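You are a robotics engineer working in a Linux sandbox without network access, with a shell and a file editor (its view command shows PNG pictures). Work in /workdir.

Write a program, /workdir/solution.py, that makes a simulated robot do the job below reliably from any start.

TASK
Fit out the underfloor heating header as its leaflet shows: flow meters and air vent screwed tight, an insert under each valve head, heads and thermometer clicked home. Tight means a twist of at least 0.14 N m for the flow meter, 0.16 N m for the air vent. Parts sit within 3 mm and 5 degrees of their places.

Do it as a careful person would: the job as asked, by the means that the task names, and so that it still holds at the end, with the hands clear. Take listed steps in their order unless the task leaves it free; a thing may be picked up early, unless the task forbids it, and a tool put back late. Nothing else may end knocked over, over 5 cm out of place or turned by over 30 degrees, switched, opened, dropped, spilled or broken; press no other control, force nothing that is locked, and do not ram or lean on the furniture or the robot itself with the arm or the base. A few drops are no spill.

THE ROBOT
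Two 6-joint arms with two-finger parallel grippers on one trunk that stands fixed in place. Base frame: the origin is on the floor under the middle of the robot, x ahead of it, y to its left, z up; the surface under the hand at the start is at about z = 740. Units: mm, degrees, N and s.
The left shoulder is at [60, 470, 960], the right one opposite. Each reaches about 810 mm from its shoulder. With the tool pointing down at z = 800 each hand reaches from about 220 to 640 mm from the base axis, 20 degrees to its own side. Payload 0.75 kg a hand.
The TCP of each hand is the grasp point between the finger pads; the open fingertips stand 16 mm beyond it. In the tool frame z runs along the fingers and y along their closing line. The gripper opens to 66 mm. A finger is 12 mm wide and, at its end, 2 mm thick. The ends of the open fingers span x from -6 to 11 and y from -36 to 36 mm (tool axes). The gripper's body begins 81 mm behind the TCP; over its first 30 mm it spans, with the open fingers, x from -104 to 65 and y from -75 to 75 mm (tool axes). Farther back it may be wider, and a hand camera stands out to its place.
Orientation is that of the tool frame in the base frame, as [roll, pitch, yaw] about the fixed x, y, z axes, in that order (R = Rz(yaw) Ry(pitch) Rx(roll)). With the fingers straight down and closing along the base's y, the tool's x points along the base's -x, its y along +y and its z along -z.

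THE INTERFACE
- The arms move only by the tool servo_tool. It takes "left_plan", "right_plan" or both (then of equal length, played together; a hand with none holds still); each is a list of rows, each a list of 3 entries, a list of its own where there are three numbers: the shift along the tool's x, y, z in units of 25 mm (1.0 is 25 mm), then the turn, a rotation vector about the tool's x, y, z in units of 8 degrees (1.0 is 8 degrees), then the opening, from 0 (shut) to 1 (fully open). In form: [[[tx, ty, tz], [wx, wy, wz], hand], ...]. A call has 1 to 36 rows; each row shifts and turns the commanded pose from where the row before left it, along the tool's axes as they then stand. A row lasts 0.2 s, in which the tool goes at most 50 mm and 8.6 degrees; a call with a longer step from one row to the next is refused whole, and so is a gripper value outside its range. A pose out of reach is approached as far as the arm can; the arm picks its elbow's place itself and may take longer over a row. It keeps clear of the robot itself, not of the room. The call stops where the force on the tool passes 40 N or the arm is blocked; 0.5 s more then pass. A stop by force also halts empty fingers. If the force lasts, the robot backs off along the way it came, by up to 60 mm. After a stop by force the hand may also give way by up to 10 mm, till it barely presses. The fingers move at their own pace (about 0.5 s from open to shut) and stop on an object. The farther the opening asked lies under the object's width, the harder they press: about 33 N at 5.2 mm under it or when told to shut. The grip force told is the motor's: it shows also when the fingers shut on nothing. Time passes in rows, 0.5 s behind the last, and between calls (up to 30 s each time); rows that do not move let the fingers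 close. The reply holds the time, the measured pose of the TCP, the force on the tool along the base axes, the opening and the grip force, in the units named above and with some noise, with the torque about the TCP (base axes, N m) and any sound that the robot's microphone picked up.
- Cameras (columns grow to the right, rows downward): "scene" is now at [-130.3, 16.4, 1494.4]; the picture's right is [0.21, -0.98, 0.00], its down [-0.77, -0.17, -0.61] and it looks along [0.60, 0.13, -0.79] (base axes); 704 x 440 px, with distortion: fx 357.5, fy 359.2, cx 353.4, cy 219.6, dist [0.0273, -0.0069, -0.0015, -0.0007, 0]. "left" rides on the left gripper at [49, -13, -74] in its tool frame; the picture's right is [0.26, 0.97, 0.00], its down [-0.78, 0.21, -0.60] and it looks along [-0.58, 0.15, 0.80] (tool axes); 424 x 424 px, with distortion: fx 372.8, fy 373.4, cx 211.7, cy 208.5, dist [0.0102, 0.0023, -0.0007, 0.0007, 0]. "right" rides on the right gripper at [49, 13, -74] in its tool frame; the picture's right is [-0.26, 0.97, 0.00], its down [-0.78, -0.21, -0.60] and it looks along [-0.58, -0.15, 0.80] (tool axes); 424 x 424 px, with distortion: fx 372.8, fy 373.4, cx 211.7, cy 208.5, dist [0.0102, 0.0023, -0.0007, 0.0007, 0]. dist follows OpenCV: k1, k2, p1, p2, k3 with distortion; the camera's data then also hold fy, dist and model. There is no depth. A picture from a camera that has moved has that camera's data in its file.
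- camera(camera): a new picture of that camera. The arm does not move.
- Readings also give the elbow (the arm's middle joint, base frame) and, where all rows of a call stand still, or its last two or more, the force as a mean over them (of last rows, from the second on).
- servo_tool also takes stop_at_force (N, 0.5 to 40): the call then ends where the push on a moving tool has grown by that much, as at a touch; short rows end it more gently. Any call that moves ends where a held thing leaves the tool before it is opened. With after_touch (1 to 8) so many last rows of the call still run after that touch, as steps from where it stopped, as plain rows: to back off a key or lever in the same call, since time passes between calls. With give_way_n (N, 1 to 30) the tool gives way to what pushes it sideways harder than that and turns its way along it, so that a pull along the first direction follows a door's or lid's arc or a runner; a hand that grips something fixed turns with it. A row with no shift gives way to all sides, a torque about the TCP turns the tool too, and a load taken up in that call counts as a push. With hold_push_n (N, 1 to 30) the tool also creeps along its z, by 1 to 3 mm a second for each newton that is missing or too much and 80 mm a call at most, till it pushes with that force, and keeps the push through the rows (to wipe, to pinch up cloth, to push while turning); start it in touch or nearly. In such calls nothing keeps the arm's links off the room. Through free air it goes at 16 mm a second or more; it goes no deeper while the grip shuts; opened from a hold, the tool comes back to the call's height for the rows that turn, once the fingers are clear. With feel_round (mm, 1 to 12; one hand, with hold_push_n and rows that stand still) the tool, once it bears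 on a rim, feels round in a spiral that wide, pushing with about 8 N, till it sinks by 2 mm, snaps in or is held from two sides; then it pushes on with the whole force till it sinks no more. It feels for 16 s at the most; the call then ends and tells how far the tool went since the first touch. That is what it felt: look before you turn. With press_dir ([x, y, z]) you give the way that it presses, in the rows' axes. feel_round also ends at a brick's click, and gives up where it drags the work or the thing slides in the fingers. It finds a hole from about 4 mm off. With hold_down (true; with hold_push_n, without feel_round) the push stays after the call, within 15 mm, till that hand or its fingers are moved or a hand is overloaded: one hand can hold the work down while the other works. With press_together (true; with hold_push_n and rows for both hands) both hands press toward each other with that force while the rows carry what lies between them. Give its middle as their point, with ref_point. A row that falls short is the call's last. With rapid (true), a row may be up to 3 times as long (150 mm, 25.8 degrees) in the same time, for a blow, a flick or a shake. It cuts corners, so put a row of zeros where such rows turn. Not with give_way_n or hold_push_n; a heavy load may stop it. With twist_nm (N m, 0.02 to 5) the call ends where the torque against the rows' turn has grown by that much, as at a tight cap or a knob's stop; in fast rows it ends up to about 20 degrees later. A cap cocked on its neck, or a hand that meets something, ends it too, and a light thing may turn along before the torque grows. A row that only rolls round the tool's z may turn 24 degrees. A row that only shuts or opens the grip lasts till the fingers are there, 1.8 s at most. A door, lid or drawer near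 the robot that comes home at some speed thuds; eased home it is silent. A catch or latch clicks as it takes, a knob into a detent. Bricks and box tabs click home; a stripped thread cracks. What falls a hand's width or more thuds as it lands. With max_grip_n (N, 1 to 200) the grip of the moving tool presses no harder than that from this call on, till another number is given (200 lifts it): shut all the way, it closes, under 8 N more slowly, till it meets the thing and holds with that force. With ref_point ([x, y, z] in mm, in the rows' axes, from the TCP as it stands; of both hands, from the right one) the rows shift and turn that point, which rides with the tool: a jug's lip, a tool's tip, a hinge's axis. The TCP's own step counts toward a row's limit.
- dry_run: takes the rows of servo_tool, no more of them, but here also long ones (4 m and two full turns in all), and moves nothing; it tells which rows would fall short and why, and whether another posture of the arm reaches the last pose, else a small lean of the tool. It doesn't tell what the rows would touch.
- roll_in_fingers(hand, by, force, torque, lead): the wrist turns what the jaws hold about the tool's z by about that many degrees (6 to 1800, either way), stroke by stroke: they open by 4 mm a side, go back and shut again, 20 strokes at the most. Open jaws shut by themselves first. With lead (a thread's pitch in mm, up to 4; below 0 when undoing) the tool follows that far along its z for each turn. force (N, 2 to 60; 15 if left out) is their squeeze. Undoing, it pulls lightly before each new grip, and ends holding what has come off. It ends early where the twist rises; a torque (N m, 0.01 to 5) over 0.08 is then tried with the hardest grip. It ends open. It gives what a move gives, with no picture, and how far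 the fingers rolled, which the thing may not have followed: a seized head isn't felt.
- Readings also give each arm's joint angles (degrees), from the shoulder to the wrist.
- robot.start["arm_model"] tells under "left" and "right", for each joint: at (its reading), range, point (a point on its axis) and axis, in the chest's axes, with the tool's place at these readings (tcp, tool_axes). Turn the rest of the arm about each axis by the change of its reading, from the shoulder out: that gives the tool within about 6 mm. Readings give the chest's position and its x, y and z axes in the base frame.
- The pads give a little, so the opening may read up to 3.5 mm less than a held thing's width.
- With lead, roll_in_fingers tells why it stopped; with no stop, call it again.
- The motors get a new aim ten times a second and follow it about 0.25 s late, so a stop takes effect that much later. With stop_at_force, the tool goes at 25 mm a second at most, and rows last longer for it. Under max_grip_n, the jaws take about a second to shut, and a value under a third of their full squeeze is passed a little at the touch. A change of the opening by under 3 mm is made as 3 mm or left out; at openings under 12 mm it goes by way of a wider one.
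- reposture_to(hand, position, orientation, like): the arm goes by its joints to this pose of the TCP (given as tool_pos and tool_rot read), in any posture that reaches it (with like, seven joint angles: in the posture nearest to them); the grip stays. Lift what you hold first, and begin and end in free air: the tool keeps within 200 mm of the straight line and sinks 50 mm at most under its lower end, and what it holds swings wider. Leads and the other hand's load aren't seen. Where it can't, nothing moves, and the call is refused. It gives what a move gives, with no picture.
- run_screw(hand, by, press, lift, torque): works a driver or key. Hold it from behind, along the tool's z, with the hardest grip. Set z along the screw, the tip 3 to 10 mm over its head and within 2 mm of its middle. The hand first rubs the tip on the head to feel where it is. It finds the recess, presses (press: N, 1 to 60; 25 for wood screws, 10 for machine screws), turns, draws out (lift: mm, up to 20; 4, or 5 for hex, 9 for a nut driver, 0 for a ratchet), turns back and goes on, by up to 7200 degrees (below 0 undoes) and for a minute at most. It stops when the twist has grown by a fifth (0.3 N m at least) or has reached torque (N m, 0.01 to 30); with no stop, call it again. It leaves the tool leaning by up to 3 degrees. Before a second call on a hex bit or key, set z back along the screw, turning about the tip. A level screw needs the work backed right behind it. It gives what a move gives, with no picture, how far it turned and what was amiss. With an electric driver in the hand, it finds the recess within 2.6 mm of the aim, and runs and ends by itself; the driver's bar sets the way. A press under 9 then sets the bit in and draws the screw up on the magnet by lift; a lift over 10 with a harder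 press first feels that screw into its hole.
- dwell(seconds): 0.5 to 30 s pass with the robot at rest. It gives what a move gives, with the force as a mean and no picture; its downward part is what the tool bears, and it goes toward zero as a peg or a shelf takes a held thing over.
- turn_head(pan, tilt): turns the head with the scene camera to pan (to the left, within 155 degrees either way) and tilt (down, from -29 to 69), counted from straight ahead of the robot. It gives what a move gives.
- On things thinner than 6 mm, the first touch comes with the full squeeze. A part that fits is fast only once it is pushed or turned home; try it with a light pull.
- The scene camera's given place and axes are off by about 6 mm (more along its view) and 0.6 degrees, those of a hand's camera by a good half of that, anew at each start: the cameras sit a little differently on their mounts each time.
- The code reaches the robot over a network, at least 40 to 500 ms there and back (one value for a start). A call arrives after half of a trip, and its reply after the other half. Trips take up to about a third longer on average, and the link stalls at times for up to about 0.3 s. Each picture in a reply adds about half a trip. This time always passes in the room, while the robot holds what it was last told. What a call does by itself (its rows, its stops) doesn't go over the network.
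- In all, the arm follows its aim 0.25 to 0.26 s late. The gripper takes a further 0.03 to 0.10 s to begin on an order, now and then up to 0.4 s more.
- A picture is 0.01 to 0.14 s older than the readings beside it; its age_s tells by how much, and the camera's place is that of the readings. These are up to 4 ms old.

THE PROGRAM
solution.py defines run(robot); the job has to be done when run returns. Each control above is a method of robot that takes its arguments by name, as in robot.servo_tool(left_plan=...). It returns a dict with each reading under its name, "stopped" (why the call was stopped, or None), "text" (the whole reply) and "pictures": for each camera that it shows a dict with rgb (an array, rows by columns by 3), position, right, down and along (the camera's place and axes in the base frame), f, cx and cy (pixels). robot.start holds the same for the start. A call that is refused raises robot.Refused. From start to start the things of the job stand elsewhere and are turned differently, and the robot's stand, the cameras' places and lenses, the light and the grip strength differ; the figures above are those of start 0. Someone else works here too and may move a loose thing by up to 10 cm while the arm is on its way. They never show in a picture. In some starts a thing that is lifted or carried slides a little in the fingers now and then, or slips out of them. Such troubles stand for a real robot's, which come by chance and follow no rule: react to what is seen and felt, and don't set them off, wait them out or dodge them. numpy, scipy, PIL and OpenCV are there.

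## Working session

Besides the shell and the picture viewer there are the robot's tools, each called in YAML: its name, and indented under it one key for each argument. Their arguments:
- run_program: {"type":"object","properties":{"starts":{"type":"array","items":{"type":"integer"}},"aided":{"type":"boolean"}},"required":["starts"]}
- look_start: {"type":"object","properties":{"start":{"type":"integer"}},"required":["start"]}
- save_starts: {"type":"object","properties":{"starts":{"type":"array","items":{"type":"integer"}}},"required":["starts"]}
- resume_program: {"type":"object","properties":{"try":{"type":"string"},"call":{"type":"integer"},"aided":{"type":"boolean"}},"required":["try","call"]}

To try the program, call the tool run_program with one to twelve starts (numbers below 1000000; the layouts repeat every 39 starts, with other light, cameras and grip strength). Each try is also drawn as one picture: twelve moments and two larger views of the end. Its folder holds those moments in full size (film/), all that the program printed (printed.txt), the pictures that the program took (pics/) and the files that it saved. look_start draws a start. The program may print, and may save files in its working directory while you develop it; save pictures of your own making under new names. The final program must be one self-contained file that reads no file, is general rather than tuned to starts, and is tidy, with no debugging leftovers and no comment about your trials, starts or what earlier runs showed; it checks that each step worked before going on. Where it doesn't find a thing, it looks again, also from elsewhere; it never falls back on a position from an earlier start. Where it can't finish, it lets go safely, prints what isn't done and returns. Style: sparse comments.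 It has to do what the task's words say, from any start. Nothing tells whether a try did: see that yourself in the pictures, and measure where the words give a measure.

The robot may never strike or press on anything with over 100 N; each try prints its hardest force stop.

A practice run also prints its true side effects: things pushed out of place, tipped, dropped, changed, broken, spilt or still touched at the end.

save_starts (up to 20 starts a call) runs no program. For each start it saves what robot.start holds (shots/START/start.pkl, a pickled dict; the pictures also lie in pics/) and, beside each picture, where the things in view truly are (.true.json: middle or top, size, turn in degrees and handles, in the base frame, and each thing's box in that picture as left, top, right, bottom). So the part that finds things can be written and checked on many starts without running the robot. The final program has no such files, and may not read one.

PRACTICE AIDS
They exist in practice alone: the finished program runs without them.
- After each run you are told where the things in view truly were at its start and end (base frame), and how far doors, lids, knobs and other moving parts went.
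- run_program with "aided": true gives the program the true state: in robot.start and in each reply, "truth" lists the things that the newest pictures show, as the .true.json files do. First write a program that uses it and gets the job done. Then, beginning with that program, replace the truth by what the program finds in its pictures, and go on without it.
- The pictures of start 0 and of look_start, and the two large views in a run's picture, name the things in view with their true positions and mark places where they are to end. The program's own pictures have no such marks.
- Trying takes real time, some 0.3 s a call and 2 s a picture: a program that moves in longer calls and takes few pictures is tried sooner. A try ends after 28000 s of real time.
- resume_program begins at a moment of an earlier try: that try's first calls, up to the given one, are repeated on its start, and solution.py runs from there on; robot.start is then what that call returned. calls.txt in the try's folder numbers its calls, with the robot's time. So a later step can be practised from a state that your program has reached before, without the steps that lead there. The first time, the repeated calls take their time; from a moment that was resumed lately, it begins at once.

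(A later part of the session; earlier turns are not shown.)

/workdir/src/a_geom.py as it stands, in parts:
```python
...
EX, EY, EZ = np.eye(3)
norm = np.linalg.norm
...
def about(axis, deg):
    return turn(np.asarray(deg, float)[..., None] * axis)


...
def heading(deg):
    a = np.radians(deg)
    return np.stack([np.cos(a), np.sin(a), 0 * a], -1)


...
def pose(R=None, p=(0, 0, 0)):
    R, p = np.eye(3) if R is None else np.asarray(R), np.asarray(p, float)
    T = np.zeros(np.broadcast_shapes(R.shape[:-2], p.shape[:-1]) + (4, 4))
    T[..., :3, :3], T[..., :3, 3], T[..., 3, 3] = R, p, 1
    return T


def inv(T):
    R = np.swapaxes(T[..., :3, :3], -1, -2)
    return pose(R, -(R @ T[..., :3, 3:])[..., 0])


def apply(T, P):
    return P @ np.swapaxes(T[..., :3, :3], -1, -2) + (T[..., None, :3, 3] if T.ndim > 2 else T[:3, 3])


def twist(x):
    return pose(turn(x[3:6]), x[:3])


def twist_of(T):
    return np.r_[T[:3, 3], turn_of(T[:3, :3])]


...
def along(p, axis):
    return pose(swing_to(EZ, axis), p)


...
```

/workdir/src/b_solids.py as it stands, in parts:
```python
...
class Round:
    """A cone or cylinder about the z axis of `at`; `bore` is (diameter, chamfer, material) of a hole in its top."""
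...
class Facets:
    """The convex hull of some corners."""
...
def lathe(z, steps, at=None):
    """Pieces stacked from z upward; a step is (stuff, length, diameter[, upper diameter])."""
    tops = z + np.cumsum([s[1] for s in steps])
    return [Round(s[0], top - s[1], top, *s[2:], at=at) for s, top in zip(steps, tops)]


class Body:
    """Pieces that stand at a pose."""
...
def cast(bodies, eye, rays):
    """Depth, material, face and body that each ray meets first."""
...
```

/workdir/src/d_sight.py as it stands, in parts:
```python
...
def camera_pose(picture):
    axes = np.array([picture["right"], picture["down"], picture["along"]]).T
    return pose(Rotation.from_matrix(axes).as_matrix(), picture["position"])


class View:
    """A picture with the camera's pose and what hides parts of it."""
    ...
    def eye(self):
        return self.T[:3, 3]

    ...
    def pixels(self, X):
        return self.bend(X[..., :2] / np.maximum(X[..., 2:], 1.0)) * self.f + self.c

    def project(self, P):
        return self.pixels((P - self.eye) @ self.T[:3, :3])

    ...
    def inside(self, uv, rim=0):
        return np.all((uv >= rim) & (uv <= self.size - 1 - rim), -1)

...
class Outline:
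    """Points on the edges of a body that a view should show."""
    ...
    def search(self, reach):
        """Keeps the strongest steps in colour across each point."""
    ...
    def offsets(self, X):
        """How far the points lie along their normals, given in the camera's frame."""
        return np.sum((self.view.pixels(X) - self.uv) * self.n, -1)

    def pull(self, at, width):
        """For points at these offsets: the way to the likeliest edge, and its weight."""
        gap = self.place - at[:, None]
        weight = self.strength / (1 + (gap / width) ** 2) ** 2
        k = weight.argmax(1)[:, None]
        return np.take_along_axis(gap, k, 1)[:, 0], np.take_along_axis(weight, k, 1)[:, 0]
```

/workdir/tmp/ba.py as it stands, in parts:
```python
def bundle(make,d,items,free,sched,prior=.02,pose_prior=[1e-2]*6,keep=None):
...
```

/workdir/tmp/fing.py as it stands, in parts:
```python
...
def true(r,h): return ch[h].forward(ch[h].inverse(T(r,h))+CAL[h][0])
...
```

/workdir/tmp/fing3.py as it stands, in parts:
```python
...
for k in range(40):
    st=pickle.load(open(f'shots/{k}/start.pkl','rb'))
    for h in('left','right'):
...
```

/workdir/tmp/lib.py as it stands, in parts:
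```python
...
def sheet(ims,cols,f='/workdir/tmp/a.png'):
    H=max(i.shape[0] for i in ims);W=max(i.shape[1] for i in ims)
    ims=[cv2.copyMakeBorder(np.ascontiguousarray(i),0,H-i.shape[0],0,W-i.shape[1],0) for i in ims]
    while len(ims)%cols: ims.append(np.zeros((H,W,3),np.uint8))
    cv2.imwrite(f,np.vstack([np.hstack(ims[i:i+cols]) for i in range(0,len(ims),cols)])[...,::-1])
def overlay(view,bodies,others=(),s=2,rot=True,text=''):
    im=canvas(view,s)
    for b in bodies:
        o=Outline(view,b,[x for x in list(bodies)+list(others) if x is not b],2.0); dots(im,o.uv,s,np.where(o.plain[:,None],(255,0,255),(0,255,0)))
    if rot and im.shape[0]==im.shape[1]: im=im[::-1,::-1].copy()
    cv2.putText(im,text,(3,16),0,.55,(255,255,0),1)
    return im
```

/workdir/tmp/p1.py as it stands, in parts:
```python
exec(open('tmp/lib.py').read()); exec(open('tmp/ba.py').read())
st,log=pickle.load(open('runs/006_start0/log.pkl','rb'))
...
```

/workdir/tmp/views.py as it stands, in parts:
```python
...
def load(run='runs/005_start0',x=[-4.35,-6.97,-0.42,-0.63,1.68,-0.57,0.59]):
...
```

View /workdir/tmp/a.png

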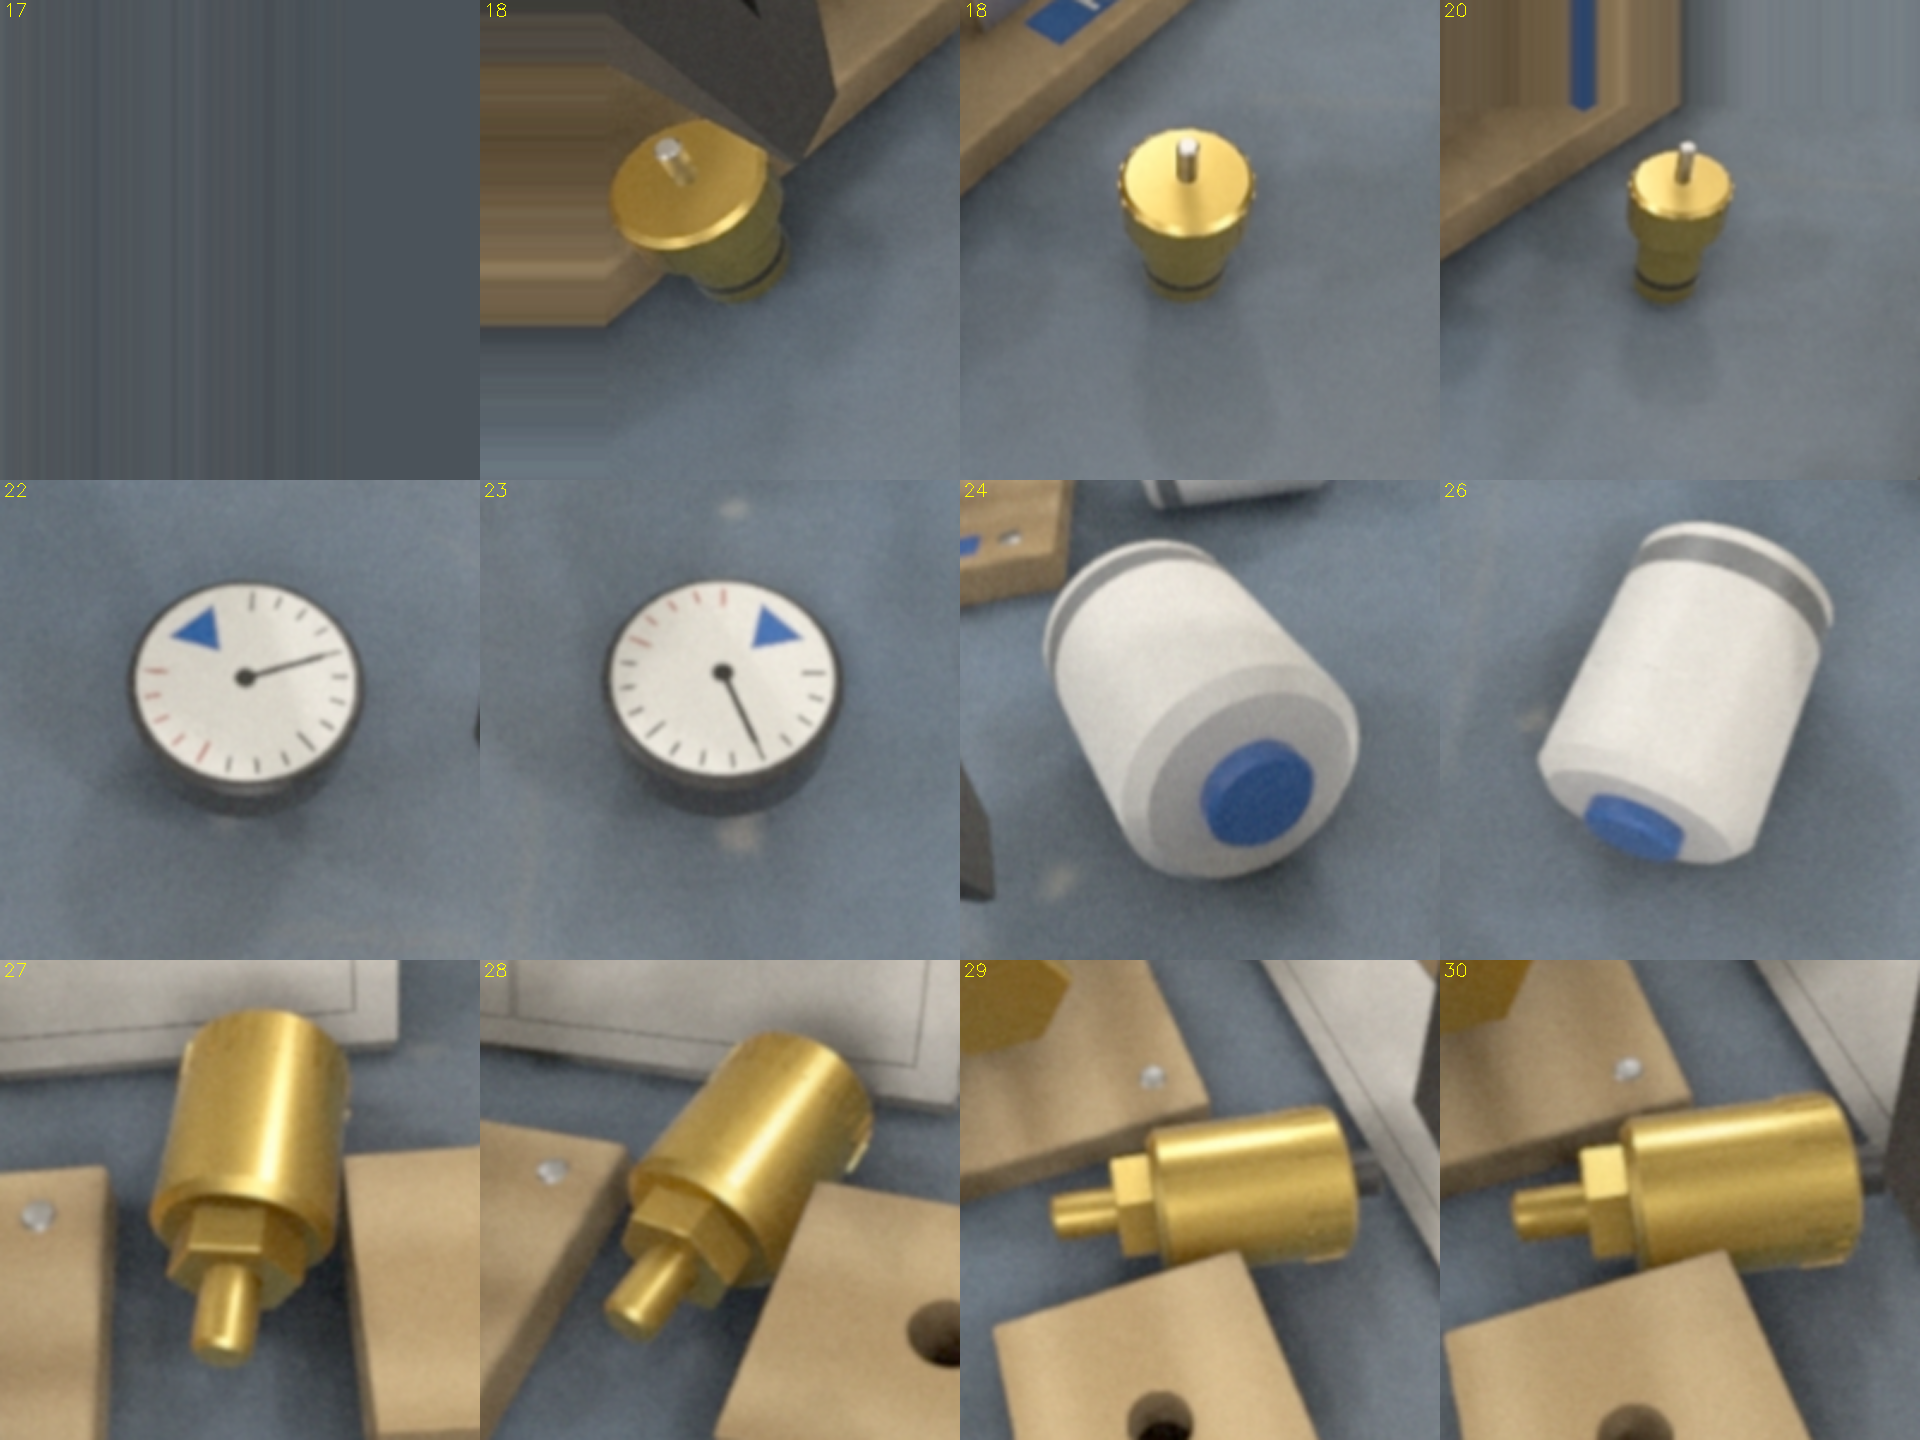

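```bash
cd /workdir && cat > tmp/p2.py <<'EOF'
__name__='x'
exec(open('tmp/p1.py').read())
import io,contextlib
H0=pose(None,[511,70,740])
ROOM=[Body([box(TABLE,(-250,400),(-700,430),(-30,0)),box(WOOD,(-85,85),(-150,150),(0,14)),box(WOOD,(20,70),(-318,-193),(0,22)),Facets(PAPER,[(x,y,z) for x,z in((112,0),(265,265),(300,0)) for y in(-210,210)])],H0)]
def G(d): return type('G',(),d)
def meter(d):
    g=G(d); return [Round(BRASS,0,g.z1,g.d1),Round(RED,g.z1,g.z1+g.c,g.d2-2*g.c,g.d2),Round(RED,g.z1+g.c,g.z2-g.c2,g.d2),Round(RED,g.z2-g.c2,g.z2,g.d2,g.d2-2*g.c2),Round(GLASS,g.z2,g.z3,g.d3),Round(GLASS,g.z3,g.z4,g.d3,g.d4)]+[Round(BLACK,g.r0+k*g.dr-.35,g.r0+k*g.dr+.35,g.d3+.2) for k in range(5)]
def insert(d):
    g=G(d); return [Round(BRASS,0,g.z1,g.d1),Round(BLACK,g.o0,g.o1,g.d1+.4),Round(BRASS,g.z1,g.z2,g.d2),Round(STEEL,g.z2,g.z3,g.d3)]
def thermo(d):
    g=G(d); return [Round(STEEL,0,g.z1,7),Round(BLACK,g.z1,g.z2,g.d2),Round(WHITE,g.z2,g.z2+.2,g.d3)]
def head(d):
    g=G(d); return [Round(WHITE,-g.z1,0,g.d1,at=pose(about(EX,180)),bore=(g.h,.1,GREY)),Round(GREY,g.b0,g.b1,g.d1+.2),Round(WHITE,g.z1,g.z2,g.d1,g.d2),Round(BLUE,g.z2,g.z3,g.d3)]
def vent(d):
    g=G(d); return [Round(BRASS,0,g.z1,g.d1),nut(BRASS,g.z1,g.z2,g.n,pose(about(EZ,g.a))),Round(BRASS,g.z2,g.z2+g.c,g.d2-2*g.c,g.d2),Round(BRASS,g.z2+g.c,g.z3-g.c2,g.d2),Round(BRASS,g.z3-g.c2,g.z3,g.d2,g.d2-2*g.c2),Round(BLACK,g.z3,g.z4,g.d3)]
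K={'meter':(meter,dict(z1=12,d1=12,c=1,c2=1.5,d2=26,z2=36,z3=70,d3=16,z4=72,d4=12,r0=40,dr=6.5),72,[(363,222,753),(368,329,753),(364,422,753)],1),
'insert':(insert,dict(z1=18,d1=15,o0=3,o1=5,z2=28,d2=22,z3=36,d3=3.5),36,[(377,31,758),(414,86,758),(618,460,758)],0),
'thermo':(thermo,dict(z1=14,z2=29.5,d2=40,d3=37.5),30,[(373,-292,755)],0),
'head':(head,dict(z1=46,d1=40,h=29,b0=3,b1=9,z2=51,d2=32,z3=54,d3=17),54,[(338,-113,760),(329,136,760)],1),
'vent':(vent,dict(z1=12,d1=8,z2=20,n=21,a=30,c=1.5,c2=1.5,d2=31.5,z3=63,z4=71,d3=9),71,[(583,-107,756)],1)}
ims=[]
for kind in sys.argv[1:]:
    make,d,L,cs,ly=K[kind]; views=[];poses=[]
    for c in cs:
        c=np.array(c,float); vs=[v for v in V if v.inside(v.project(c),25) and norm(v.eye-c)<330 and (c-v.eye)@v.T[:3,2]>0 and v.cast([],v.project(c)[None])[0][0]>1e5]
        if len(vs)<2: continue
        best=None
        for hd in (range(0,360,6) if ly else [0]):
            T=pose(np.c_[-EZ,np.cross(heading(hd),-EZ),heading(hd)],c-L/2*heading(hd)) if ly else pose(None,c-L/2*EZ)
            s=0
            for v in sorted(vs,key=lambda v:norm(v.eye-c))[:3]:
                o=Outline(v,Body(make(d),T),ROOM)
                if len(o.P): s+=o.search(6).pull(0*o.uv[:,0],4)[1].mean()
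            if best is None or s>best[0]: best=s,T
        poses.append(best[1]); views+=[(View.__new__(View),len(poses)-1,ROOM) for v in vs]
        for (w,_,_),v in zip(views[-len(vs):],vs): w.__dict__.update(v.__dict__); w.cover=[Body(v.cover[0].pieces,v.cover[0].T)]
    print(kind,len(views))
    C=[1,1,10,1e4,1e4,1e4]
    with contextlib.redirect_stdout(io.StringIO()): bundle(make,d,(views,poses),set(),[(12,8,1e4),(8,5,3)],pose_prior=[.05]*3+[.1,.1,1e4])
    d=bundle(make,d,(views,poses),set(d),[(6,4,[3,3,3,30,30,30]),(4,3,[3,3,3,30,30,30]),(4,2,[3,3,3,30,30,30]),(3,1.5,[3,3,3,30,30,30])],prior=1,pose_prior=[.05]*3+[.1,.1,1e4])
    for T in poses: print(apply(T,EZ*L/2),T[:3,2])
    for v,i,_ in sorted(views,key=lambda a:norm(a[0].eye-poses[a[1]][:3,3]))[:4]:
        u=v.project(apply(poses[i],EZ*L/2)); im=overlay(v,[Body(make(d),poses[i])],ROOM,s=2.2,rot=False); ims.append(cv2.getRectSubPix(im,(440,440),tuple(map(float,u*2.2))))
    while len(ims)%4: ims.append(ims[-1]*0)
sheet(ims,4)
EOF
python3 tmp/p2.py meter insert thermo head vent
```

```text
31
meter 2
score 0.373; score 0.383; score 0.335; score 0.308; 
z1=11.52(?0.5), d1=13.27, c=2.18(?0.3), c2=2.80, d2=27.12, z2=38.07(?0.4), z3=70.02(?0.5), d3=15.15, z4=70.14(?0.5), d4=13.50(?1.0), r0=39.77(?0.4), dr=6.12
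[369.52 330.62 751.08] [ 0.78 -0.62 -0.01]
insert 19
score 0.474; score 0.438; score 0.372; score 0.327; 
z1=18.20, d1=14.81, o0=3.79, o1=6.67, z2=26.95, d2=22.02, z3=35.47, d3=2.76
[381.19  29.01 759.71] [-0.    0.01  1.  ]
[417.37  84.16 760.5 ] [-0.01  0.    1.  ]
thermo 2
score 0.702; score 0.68; score 0.635; score 0.595; 
z1=14.69(?0.7), z2=28.92(?0.7), d2=40.44(?0.3), d3=37.41
[ 374.26 -291.63  754.23] [-0.    0.01  1.  ]
head 9
score 0.338; score 0.33; score 0.297; score 0.273; 
z1=46.72, d1=40.02, h=30.82(?0.6), b0=2.93, b1=8.92, z2=49.81, d2=33.56, z3=53.03, d3=17.28
[ 339.69 -113.22  761.99] [-0.95 -0.31  0.01]
[332.19 134.44 760.47] [1.   0.09 0.01]
vent 4
score 0.126; score 0.112; score 0.088; score 0.076; 
z1=11.34(?0.6), d1=9.73(?0.6), z2=20.27(?0.7), n=19.13(?0.7), a=29.54(?1.0), c=1.32(?0.7), c2=0.07, d2=30.25, z3=64.36(?0.5), z4=71.44(?0.5), d3=11.04(?0.3)
[ 582.55 -110.39  758.15] [-0.98 -0.17  0.08]
```

View /workdir/tmp/a.png

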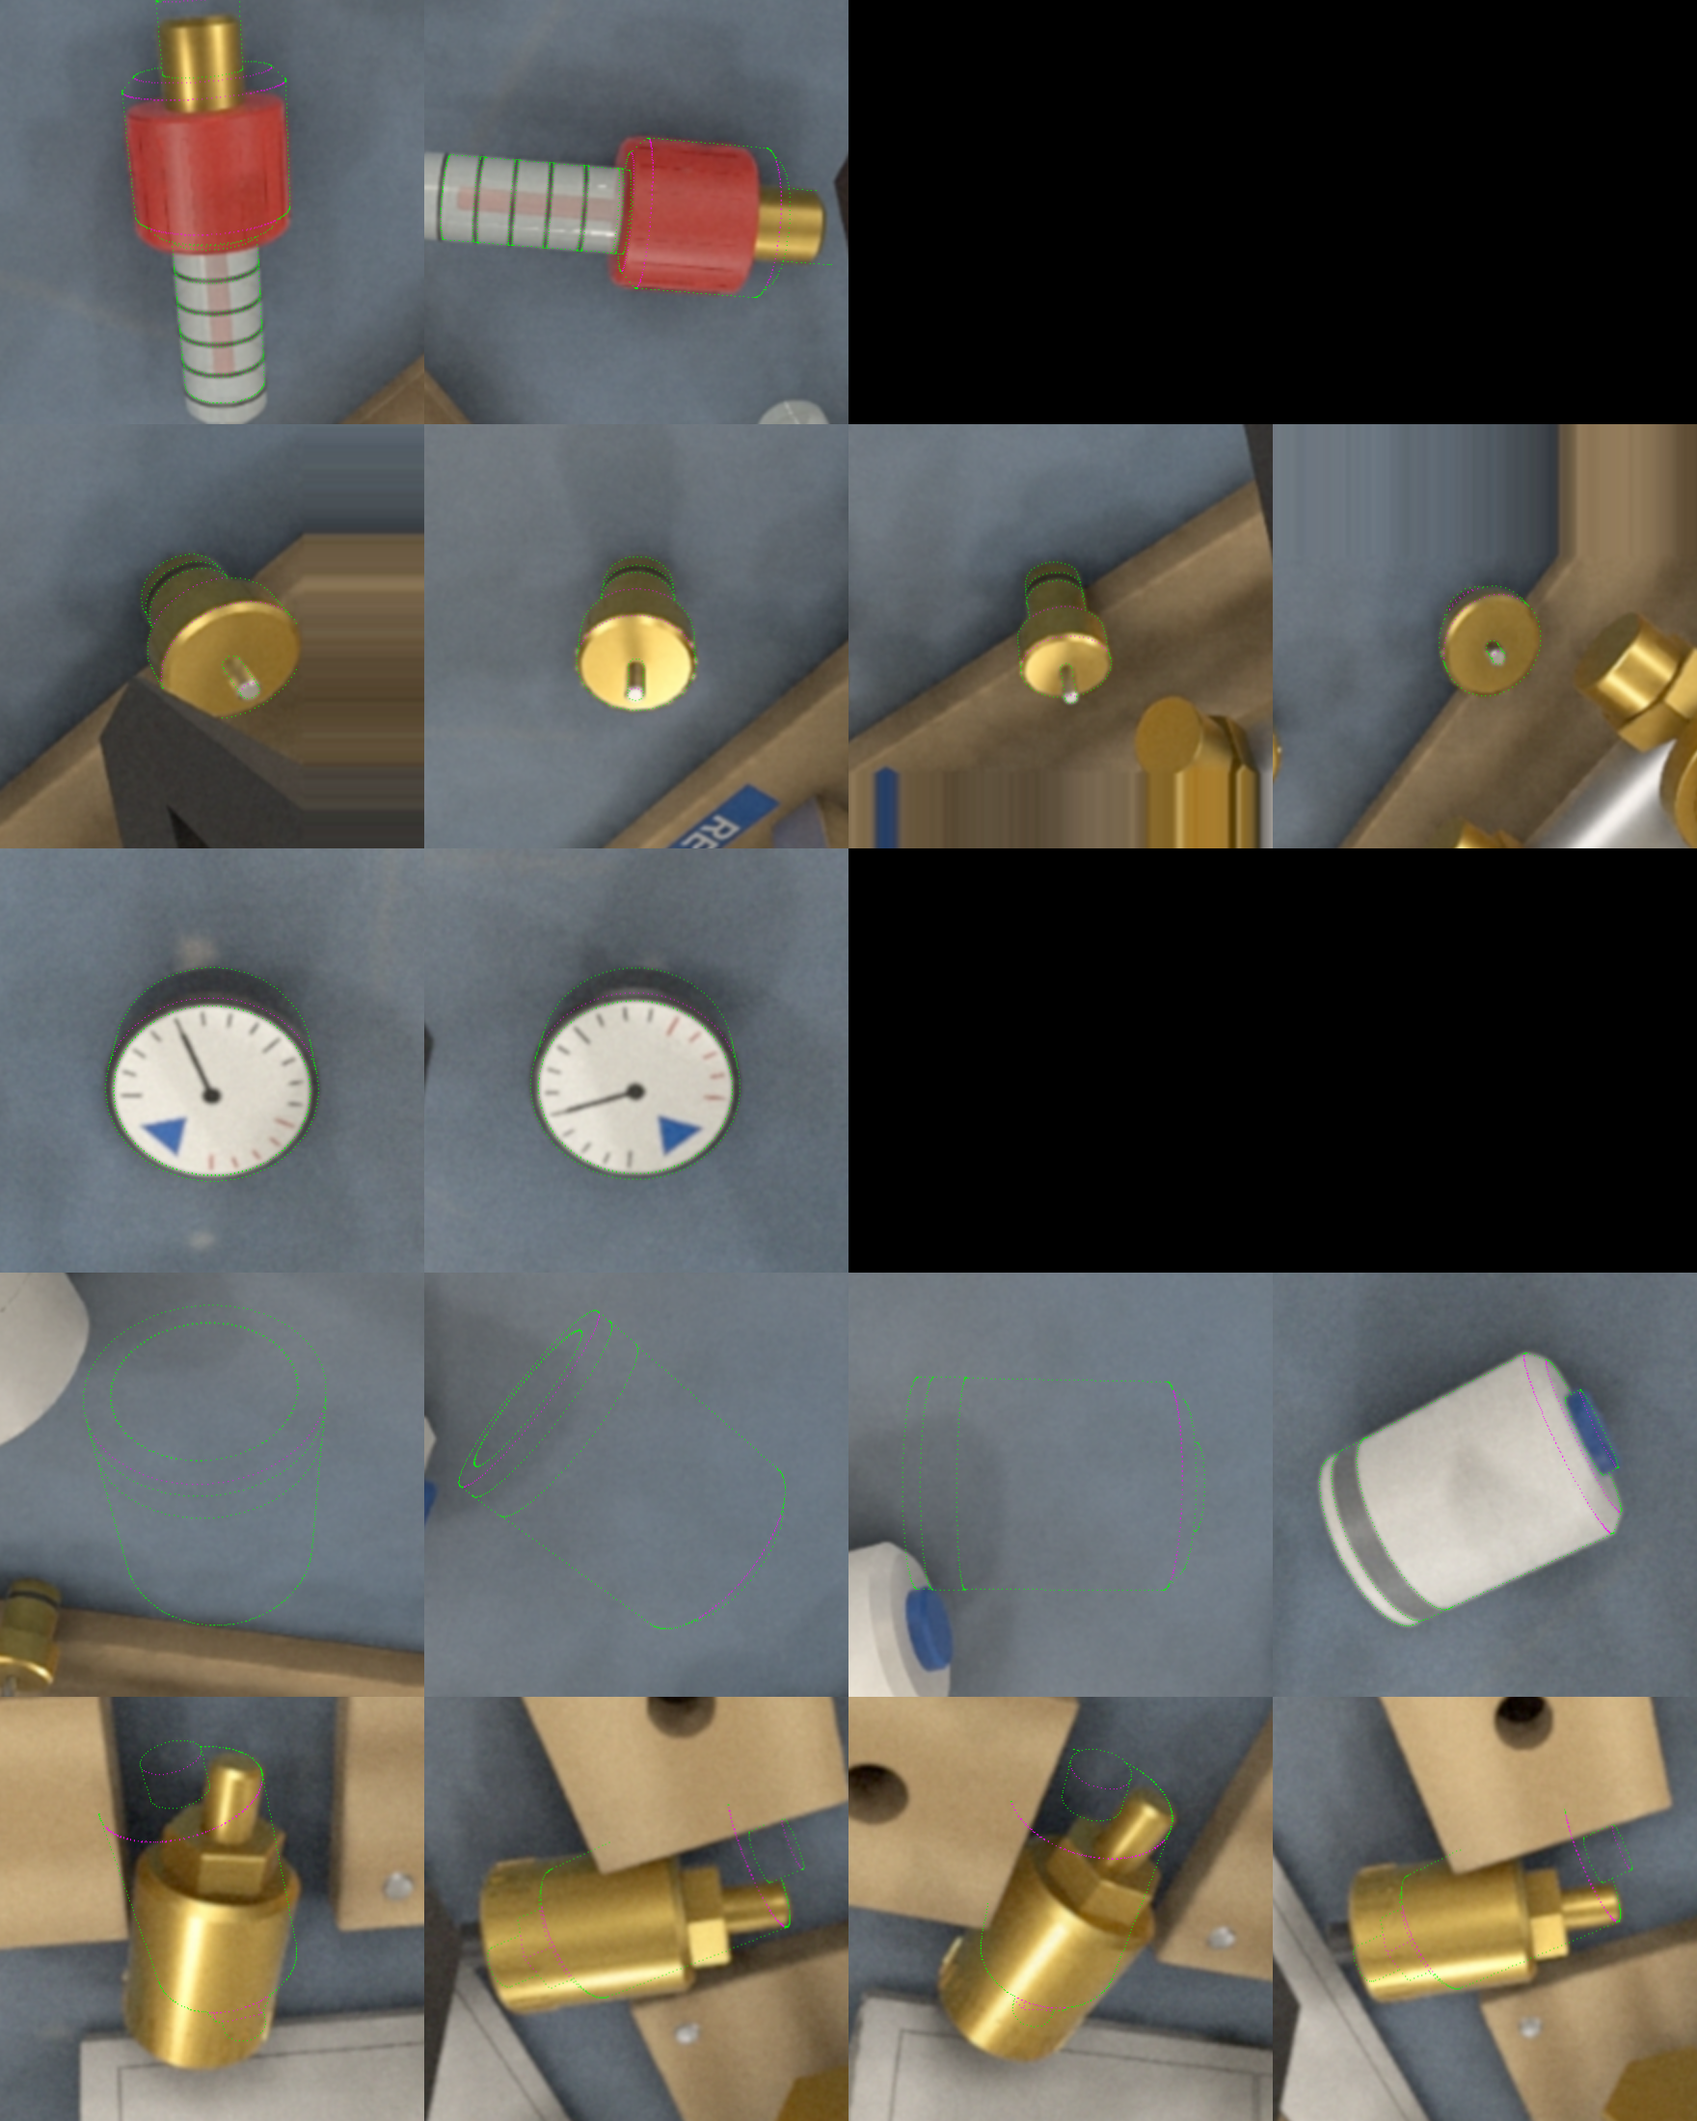

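```bash
cd /workdir && python3 - <<'EOF'
s=open('tmp/p2.py').read()
s=s.replace("dict(z1=12,d1=12,c=1,c2=1.5,d2=26,z2=36,z3=70,d3=16,z4=72,d4=12,r0=40,dr=6.5),72,[(363,222,753),(368,329,753),(364,422,753)]","dict(z1=12,d1=12,c=1,c2=1.5,d2=26,z2=36,z3=70,d3=15,z4=72,d4=12,r0=41,dr=6.1),72,[(363,222,753),(372.5,328,752),(364,422,753)]")
s=s.replace("[(338,-113,760),(329,136,760)]","[(338,-113,760),(463,-134,760)]").replace("(range(0,360,6) if ly else [0])","(range(-20,21,3) if kind=='vent' else range(0,360,6) if ly else [0])")
s=s.replace("box(WOOD,(20,70),(-318,-193),(0,22))","box(WOOD,(20,70),(-318,-195),(0,22))").replace("a=30","a=10").replace("[(583,-107,756)]","[(585,-107,757)]").replace("<330","<420")
open('tmp/p2.py','w').write(s)
EOF
python3 tmp/p2.py meter head vent
```

```text
31
meter 3
score 0.591; score 0.555; score 0.47; score 0.407; 
z1=13.29, d1=12.94, c=0.52, c2=1.04, d2=25.80, z2=35.15, z3=69.10(?0.3), d3=14.74, z4=71.02(?0.3), d4=10.71(?0.6), r0=41.44, dr=5.97
[372.36 327.63 753.74] [ 0.78 -0.62  0.  ]
head 7
score 0.537; score 0.512; score 0.482; score 0.448; 
z1=46.69, d1=40.04, h=31.83(?0.3), b0=2.98, b1=8.95, z2=49.91, d2=33.52, z3=52.94, d3=17.36
[ 339.72 -113.18  761.96] [-0.95 -0.31  0.01]
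[ 464.51 -135.92  762.37] [-0.15 -0.99  0.02]
vent 6
score 0.312; score 0.309; score 0.251; score 0.219; 
z1=13.95, d1=9.46, z2=21.75, n=23.21(?0.3), a=10.87(?0.9), c=2.08, c2=0.28, d2=31.23, z3=62.02(?0.3), z4=71.57(?0.5), d3=9.41(?0.5)
[ 586.78 -108.71  757.62] [ 0.98 -0.18 -0.01]
```

View /workdir/tmp/a.png

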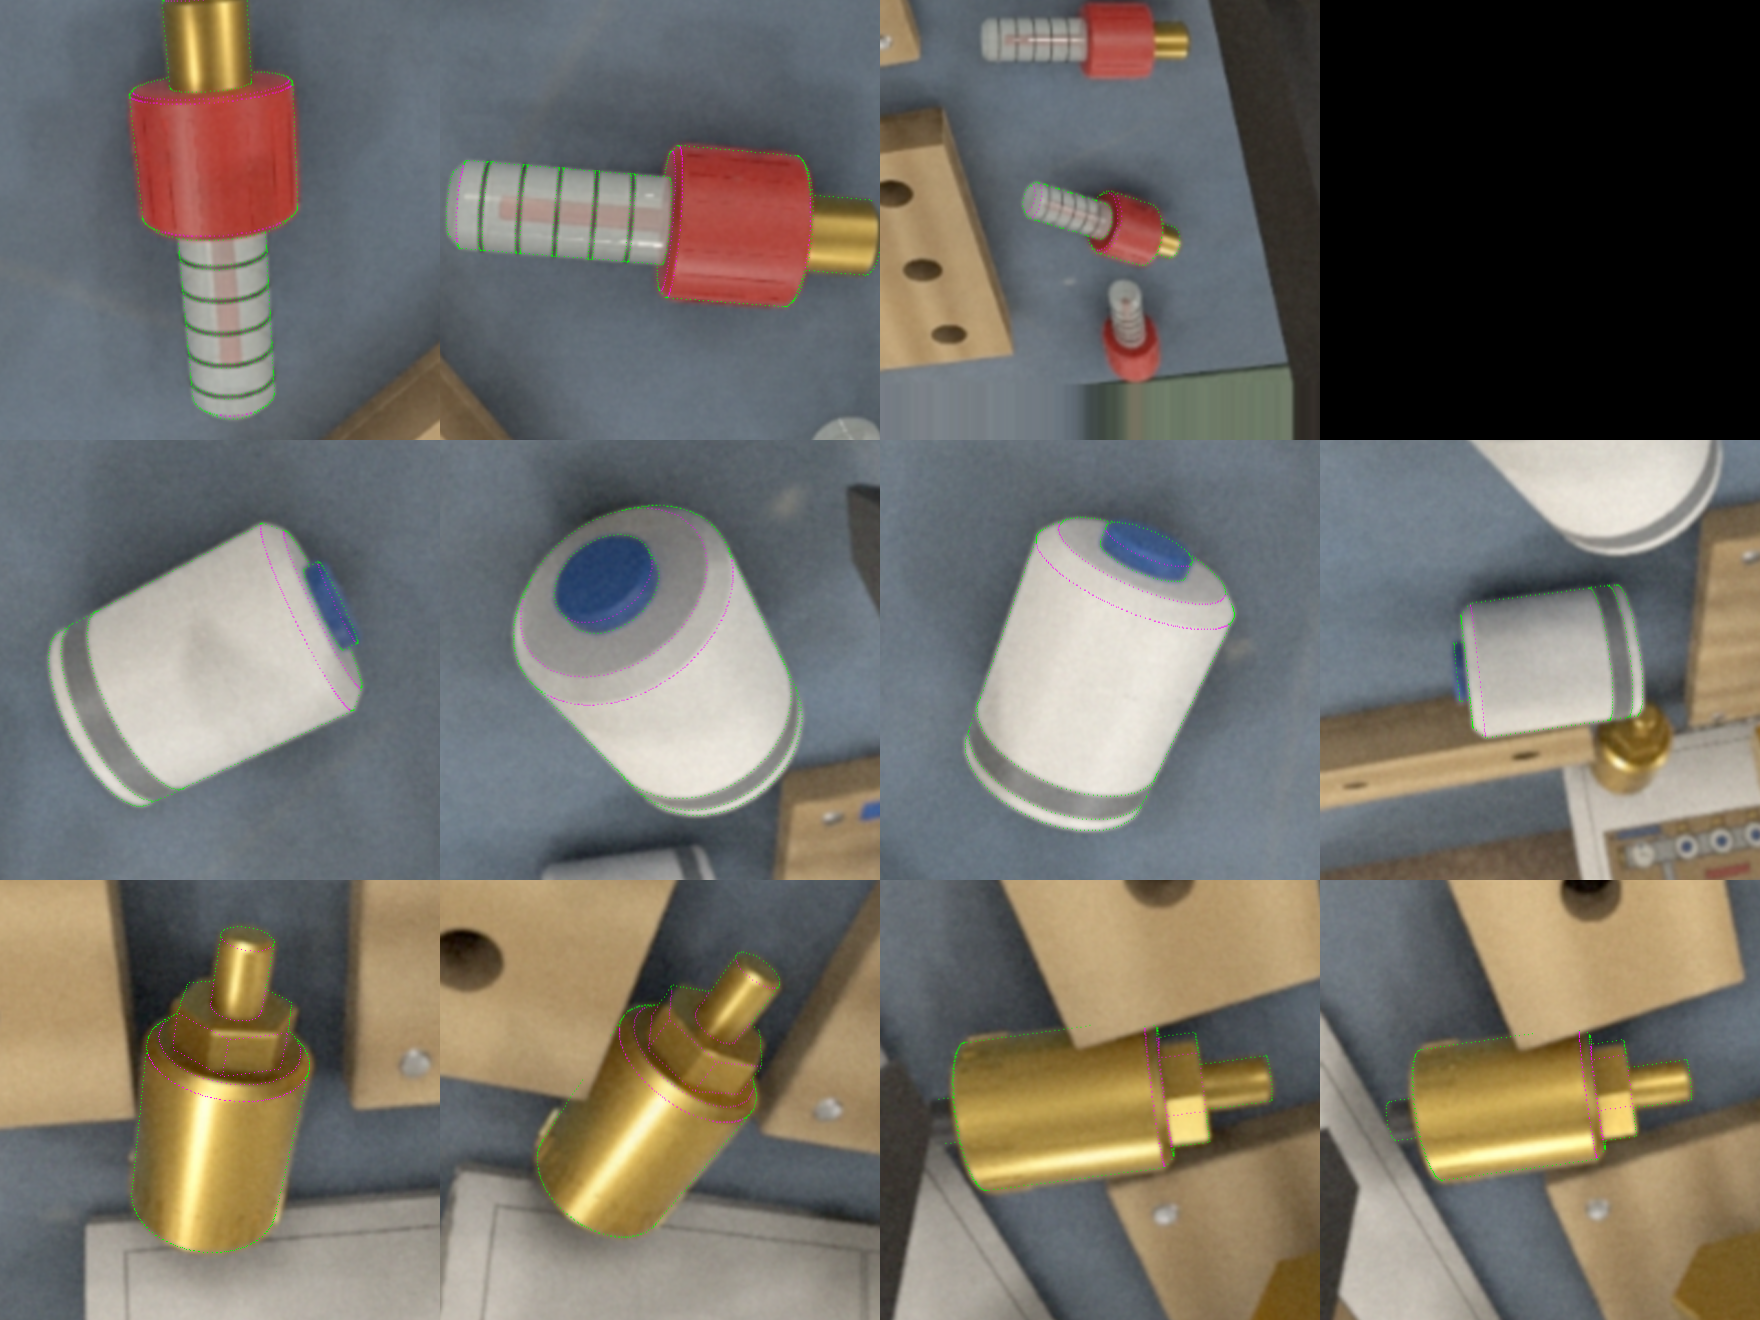

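```bash
cd /workdir && cat > src/c_things.py <<'EOF'
# ---------------------------------------------------------------- the things of the job

TOP = 740.0
RIM, FLOW_X, RETURN_X = 83.0, 42.0, -42.0
LOOPS_Y, END_Y = (85.0, 30.0, -25.0), -95.0


def header_pieces():
    """The header, from the middle of its board on the table; x away from the robot."""
    pieces = [box(WOOD, (-85.2, 85.2), (-149.9, 149.9), (0, 14)),
              box(RED, (-2.5, 10.5), (-5, 65), (14, 14.4)), box(BLUE, (-80.5, -69.4), (-130, -60), (14, 14.4)),
              box(STEEL, (-66, 66), (105, 121), (14, 35.8)), box(STEEL, (-66, 66), (-68, -52), (14, 35.8))]
    for x, band, mouths in ((FLOW_X, RED, [(23.6, 13.8)] * 3 + [(21.6, 9.9)]),
                            (RETURN_X, BLUE, [(28, 16.2)] * 3 + [(17.6, 8.5)])):
        bar = along([x, 0, 47.1], EY)
        pieces += [Round(STEEL, -121.8, 124.8, 34, at=bar), Round(band, 104, 123, 34.4, at=bar),
                   nut(BRASS, 124.8, 145.9, 41.1, bar), nut(BRASS, -131.7, -121.8, 35.6, bar)]
        for y, (outer, inner) in zip(LOOPS_Y + (END_Y,), mouths):
            pieces.append(Round(BRASS, 55, RIM, outer, at=pose(None, [x, y, 0]), bore=(inner, 0.3, BORE)))
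        for y in LOOPS_Y:
            outlet = along([x, y, 47.1], np.sign(x) * EX)
            pieces += [nut(BRASS, 14.6, 23.9, 23.6, outlet), Round(BRASS, 23.9, 36, 17, at=outlet)]
    return pieces + [Round(BRASS, 62.7, 71.2, 35.9, at=pose(None, [RETURN_X, y, 0])) for y in LOOPS_Y]


HEADER = header_pieces()
LEAFLET = [Facets(PAPER, [(x, y, z) for x, z in ((112, 0), (265, 265), (300, 0)) for y in (-210, 210)])]
BENCH = [box(TABLE, (-250, 420), (-800, 800), (-30, 0))]


class Kind:
    """A turned part; z runs from its lower end to its top. A grip is (lowest z, highest z, diameter)."""

    def __init__(self, name, count, pieces, grips, seated, x, ys):
        self.name, self.count, self.pieces, self.grips = name, count, pieces, grips
        self.places = [np.array([x, y, seated]) for y in ys]
        self.length = max(p.middle[2] + np.ptp(p.z) / 2 for p in pieces)
        self.width = 2 * max(p.r.max() for p in pieces)


METER = Kind("flow meter", 3,
             lathe(0, [(BRASS, 13.6, 12.9), (RED, 21, 25.8), (RED, 0.9, 25.8, 23.8), (GLASS, 34, 14.8), (GLASS, 2, 14.8, 11)])
             + [Round(BLACK, z - 0.35, z + 0.35, 15) for z in 41.8 + 6 * np.arange(5)],
             [(20, 30, 26), (44, 62, 15)], 69, FLOW_X, LOOPS_Y)
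VENT = Kind("air vent", 1,
            lathe(0, [(BRASS, 14, 9.2), (BRASS, 7.8, 21), (BRASS, 2, 27.2, 31.2), (BRASS, 38.2, 31.2), (BLACK, 9.4, 9.4)]),
            [(31, 55, 31)], 69, FLOW_X, [END_Y])
INSERT = Kind("valve insert", 3,
              lathe(0, [(BRASS, 18.1, 14.9), (BRASS, 8.9, 22), (STEEL, 8.5, 2.8)]) + [Round(BLACK, 3.8, 6.5, 15.3)],
              [(23, 24, 22)], 65, RETURN_X, LOOPS_Y)
HEAD = Kind("valve head", 3,
            [Round(WHITE, -46.7, 0, 40, at=pose(about(EX, 180)), bore=(30, 0.1, GREY)), Round(GREY, 3, 9, 40.2)]
            + lathe(46.7, [(WHITE, 3.3, 40, 33.5), (BLUE, 3, 17.4)]),
            [(20, 38, 40)], 71, RETURN_X, LOOPS_Y)
THERMOMETER = Kind("thermometer", 1, lathe(0, [(STEEL, 15, 7.6), (BLACK, 14, 40.2), (WHITE, 0.2, 37.4)]),
                   [(22, 23, 40)], 68, RETURN_X, [END_Y])
KINDS = [METER, VENT, INSERT, HEAD, THERMOMETER]


def fingers(opening, back=-34.8, grow=0.0):
    """Both fingers in the tool frame, from their tips to z = back."""
    tip = np.array([(x, y, 16.2 + grow) for x in (-2.4 - grow, 7.5 + grow) for y in (-grow, 1.8 + grow)])
    root = np.array([(x, y, -34.8) for x in (-20.6 - grow, 17.7 + grow) for y in (5.0 - grow, 24.4 + grow)])
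    corners = np.vstack([tip, tip + (root - tip) * (16.2 - back) / 51]) + [0, opening / 2, 0]
    return [Facets(HAND, corners * [1, s, 1]) for s in (1, -1)]
EOF
cat >> src/d_sight.py <<'EOF'


def fit(body, views, others=(), spread=(20, 20, 20, 8, 8, 8), passes=((10, 6), (5, 3), (3, 1.5)), pivot=None, near=None):
    """Moves the body onto its edges in the views. It may leave `near` by about `spread`, in the pivot's axes.

    Returns how well the edges agree (0 to 1) and the information about the pose."""
    near = body.T if near is None else near
    pivot = near if pivot is None else pivot
    rest, stiff = inv(pivot) @ near, 1 / np.square(spread, dtype=float)
    x, agreement, H = twist_of(inv(pivot) @ body.T @ inv(rest)), 0.0, np.zeros((6, 6))
    for reach, width in passes:
        lines = [o.search(reach) for o in (Outline(v, body, others) for v in views) if len(o.P) > 8]
        if not lines:
            return 0.0, H
        steps = [pivot @ twist(x + e) @ rest for e in 0.01 * np.eye(6)]
        slopes = [np.array([o.offsets(apply(inv(o.view.T) @ T, o.P)) for T in steps]).T / 0.01 for o in lines]
        A, dx = np.vstack(slopes), np.zeros(6)
        for narrow in np.linspace(1, 0.6, 8):
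            gap, w = (np.concatenate(z) for z in zip(*(o.pull(J @ dx, width * narrow) for o, J in zip(lines, slopes))))
            H = A.T @ (A * w[:, None]) / (2 + width * width)
            dx += np.linalg.solve(H + np.diag(stiff), A.T @ (w * gap) / (2 + width * width) - stiff * (x + dx))
        x = x + dx
        body.T = pivot @ twist(x) @ rest
        agreement = w.sum() / sum(np.where(o.plain, 0.4, 1.0).sum() for o in lines)
    return agreement, H


def likeliest(view, body, poses, others=(), blur=2.5, keep=4):
    """The few poses, among many with a similar look, whose edges best suit the blurred picture."""
    line = Outline(view, body, others, 2 * blur)
    pick = np.random.default_rng(0).permutation(np.flatnonzero(~line.plain | line.plain.all()))[:350]
    soft = cv2.GaussianBlur(view.rgb, (0, 0), blur)
    slope = np.dstack([g / (soft.mean(-1, keepdims=True) + 25) for g in np.gradient(soft, axis=(1, 0))]) * blur
    mix = (line.n[pick, :, None] * line.mix[pick, None]).reshape(-1, 6).astype(np.float32)
    scores = []
    for some in np.array_split(poses, len(poses) // 1000 + 1):
        uv = view.pixels(apply(inv(view.T) @ some, line.P[pick]))
        at = np.clip(np.round(uv).astype(int), 0, view.size - 1)
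        step = np.einsum("knc,nc->kn", slope[at[..., 1], at[..., 0]], mix)
        scores.append((np.tanh(np.where(line.plain[pick], np.abs(step), step) / 0.08) * view.inside(uv)).sum(1))
    scores, found = np.concatenate(scores), []
    marks = view.pixels(apply(inv(view.T) @ poses, line.P[pick[:6]]))
    for _ in range(keep if len(pick) else 0):
        k = scores.argmax()
        found.append(poses[k])
        scores[norm(marks - marks[k], axis=-1).max(-1) < 5 * blur] = -np.inf
    return found


def acquire(view, body, poses, others=(), blur=2.5, **limits):
    """Fits the body from the likeliest of these poses and keeps the best fit."""
    best = (0.0, np.zeros((6, 6)), body.T)
    for T in likeliest(view, body, poses, others, blur):
        body.T = T
        result = fit(body, [view], others, passes=((int(4 * blur), 3 * blur), (6, 4), (4, 2.5), (3, 1.5)), **limits)
        best = max(best, (*result, body.T), key=lambda r: r[0])
    body.T = best[2]
    return best[:2]


def grid(*ranges):
    return np.stack(np.meshgrid(*ranges, indexing="ij"), -1).reshape(-1, len(ranges))


def span(reach, step):
    return np.arange(-reach, reach + step / 2, step)
EOF
cat > tmp/t_hdr.py <<'EOF'
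exec(open('tmp/lib.py').read()); exec(open('tmp/ba.py').read())
ims=[]; out={}
for k in range(40):
    st=pickle.load(open(f'shots/{k}/start.pkl','rb')); p=st['pictures']['scene']; v=View(p,camera_pose(p)); t=time.time()
    B=Body(HEADER,pose(None,[540,20,TOP])); g=grid(span(160,5),span(200,5),[0])
    a,H=acquire(v,B,pose(None,g+[540,20,TOP]),[Body(BENCH,B.T)],blur=1.5,spread=(20,20,8,.7,.7,2))
    tr=json.load(open(f'shots/{k}/pics/000_scene.true.json')); tr=tr if isinstance(tr,list) else tr.get('things',tr)
    lf=[x for x in tr if 'leaflet' in x['name']]
    print(k,round(a,2),twist_of(B.T),lf and np.array(lf[0]['centre'][:2])-[209,0],round(time.time()-t,2)); out[k]=lf and np.array(lf[0]['centre'][:2])-[209,0]
    if k%4==0: ims.append(cv2.getRectSubPix(overlay(v,[B],s=2.5),(440,300),tuple(map(float,v.project(B.T[:3,3]+30*EZ)*2.5))))
sheet(ims,4); pickle.dump(out,open('tmp/hxy.pkl','wb'))
EOF
head -c 600 shots/0/pics/000_scene.true.json; python3 tmp/t_hdr.py
```

```text
{"time_s": 0.0, "things": [{"name": "valve insert", "centre": [618.0, 460.0, 758.0], "size": [22.0, 22.0, 36.0], "yaw": -131.0, "tilt": 0, "foot_top_z": [740.0, 776.0], "box": [257, 149, 265, 160]}, {"name": "valve insert", "centre": [414.0, 86.0, 758.0], "size": [22.0, 22.0, 36.0], "yaw": 119.0, "tilt": 0, "foot_top_z": [740.0, 776.0], "box": [367, 222, 376, 234]}, {"name": "valve insert", "centre": [377.0, 31.0, 758.0], "size": [22.0, 22.0, 36.0], "yaw": -17.0, "tilt": 0, "foot_top_z": [740.0, 776.0], "box": [386, 237, 395, 250]}, {"name": "flow meter", "centre": [363.0, 222.0, 753.0], "size0 0.47 [503.06  71.67 738.37  -0.17   0.11   0.57] [512.  70.] 0.52
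1 0.39 [547.07 -18.75 735.53   0.03   0.03   0.3 ] [] 0.49
2 0.46 [563.87 -26.77 735.96   0.08  -0.09  -0.2 ] [] 0.45
3 0.42 [509.04  22.45 738.55   0.08  -0.05   0.06] [] 0.46
4 0.43 [517.22 143.74 742.76   0.21  -0.09   0.18] [512. 120.] 0.46
5 0.49 [460.26 -77.42 739.98  -0.04  -0.14   0.04] [462. -80.] 0.49
6 0.49 [510.59  12.99 741.74  -0.16  -0.1   -0.33] [512.  20.] 0.48
7 0.48 [509.11 -78.12 739.27  -0.14  -0.06   0.1 ] [512. -80.] 0.47
8 0.47 [508.19 -32.45 732.55   0.03   0.02  -0.23] [512. -30.] 0.46
9 0.46 [455.79  66.03 742.8   -0.2   -0.18   0.38] [462.  70.] 0.49
10 0.44 [514.8  -30.8  747.98  -0.18  -0.15  -0.35] [512. -30.] 0.49
11 0.46 [499.15 -84.25 732.83  -0.08  -0.04  -0.24] [] 0.47
12 0.43 [526.57 -23.66 742.69  -0.06  -0.1    0.05] [512. -30.] 0.45
13 0.43 [504.35  17.46 729.77  -0.03   0.04   0.04] [512.  20.] 0.48
14 0.4 [507.08  28.16 739.04  -0.02   0.04   0.59] [] 0.48
15 0.33 [603.44 -31.44 739.88  -0.01  -0.    -0.24] [] 0.47
16 0.44 [506.06  12.5  739.62  -0.17  -0.09  -0.11] [512.  20.] 0.49
17 0.4 [503.01  28.31 737.01  -0.    -0.01   0.07] [512.  20.] 0.46
18 0.44 [497.51  23.25 733.67  -0.02   0.13  -0.06] [512.  20.] 0.51
19 0.43 [570.83 -28.03 744.97  -0.07  -0.12   0.24] [562. -30.] 0.49
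20 0.34 [555.12  26.62 732.84   0.07   0.02  -0.23] [] 0.46
21 0.38 [500.39  71.01 737.99   0.13   0.    -0.15] [512.  70.] 0.46
22 0.44 [505.9  -82.09 740.49  -0.07   0.01   0.1 ] [] 0.46
23 0.44 [460.33  76.62 737.81   0.12   0.03  -0.25] [462.  70.] 0.48
24 0.4 [604.95 -82.3  731.34  -0.11   0.1   -0.37] [] 0.48
25 0.4 [555.11 -24.69 739.29   0.08  -0.05  -0.14] [] 0.47
26 0.52 [505.61  31.86 740.09   0.12   0.06   0.03] [512.  20.] 0.48
27 0.46 [507.87 -87.35 736.37  -0.15  -0.    -0.33] [512. -80.] 0.49
28 0.4 [458.56 -90.6  736.45  -0.11  -0.07  -0.05] [462. -80.] 0.49
29 0.35 [607.94 -37.91 736.95  -0.07   0.02   0.24] [] 0.45
30 0.38 [557.25  19.72 740.93  -0.01  -0.02  -0.17] [] 0.47
31 0.43 [509.59 -31.95 734.65   0.04  -0.03  -0.34] [] 0.47
32 0.41 [560.48  75.15 738.89  -0.08  -0.02  -0.31] [] 0.46
33 0.42 [555.92  21.27 737.9    0.16  -0.05  -0.68] [] 0.47
34 0.42 [492.89  14.51 737.15  -0.06   0.07   0.43] [512.  20.] 0.52
35 0.49 [495.13  24.45 740.16  -0.01  -0.01   0.32] [512.  20.] 0.48
36 0.45 [513.52  23.82 741.48   0.05  -0.12  -0.1 ] [512.  20.] 0.49
37 0.43 [557.29 -25.11 736.05  -0.08   0.01   0.47] [] 0.46
38 0.4 [508.08 -34.77 740.26   0.01   0.01  -0.55] [512. -30.] 0.47
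39 0.45 [504.04  75.88 736.51  -0.06  -0.01  -0.16] [512.  70.] 0.49
```

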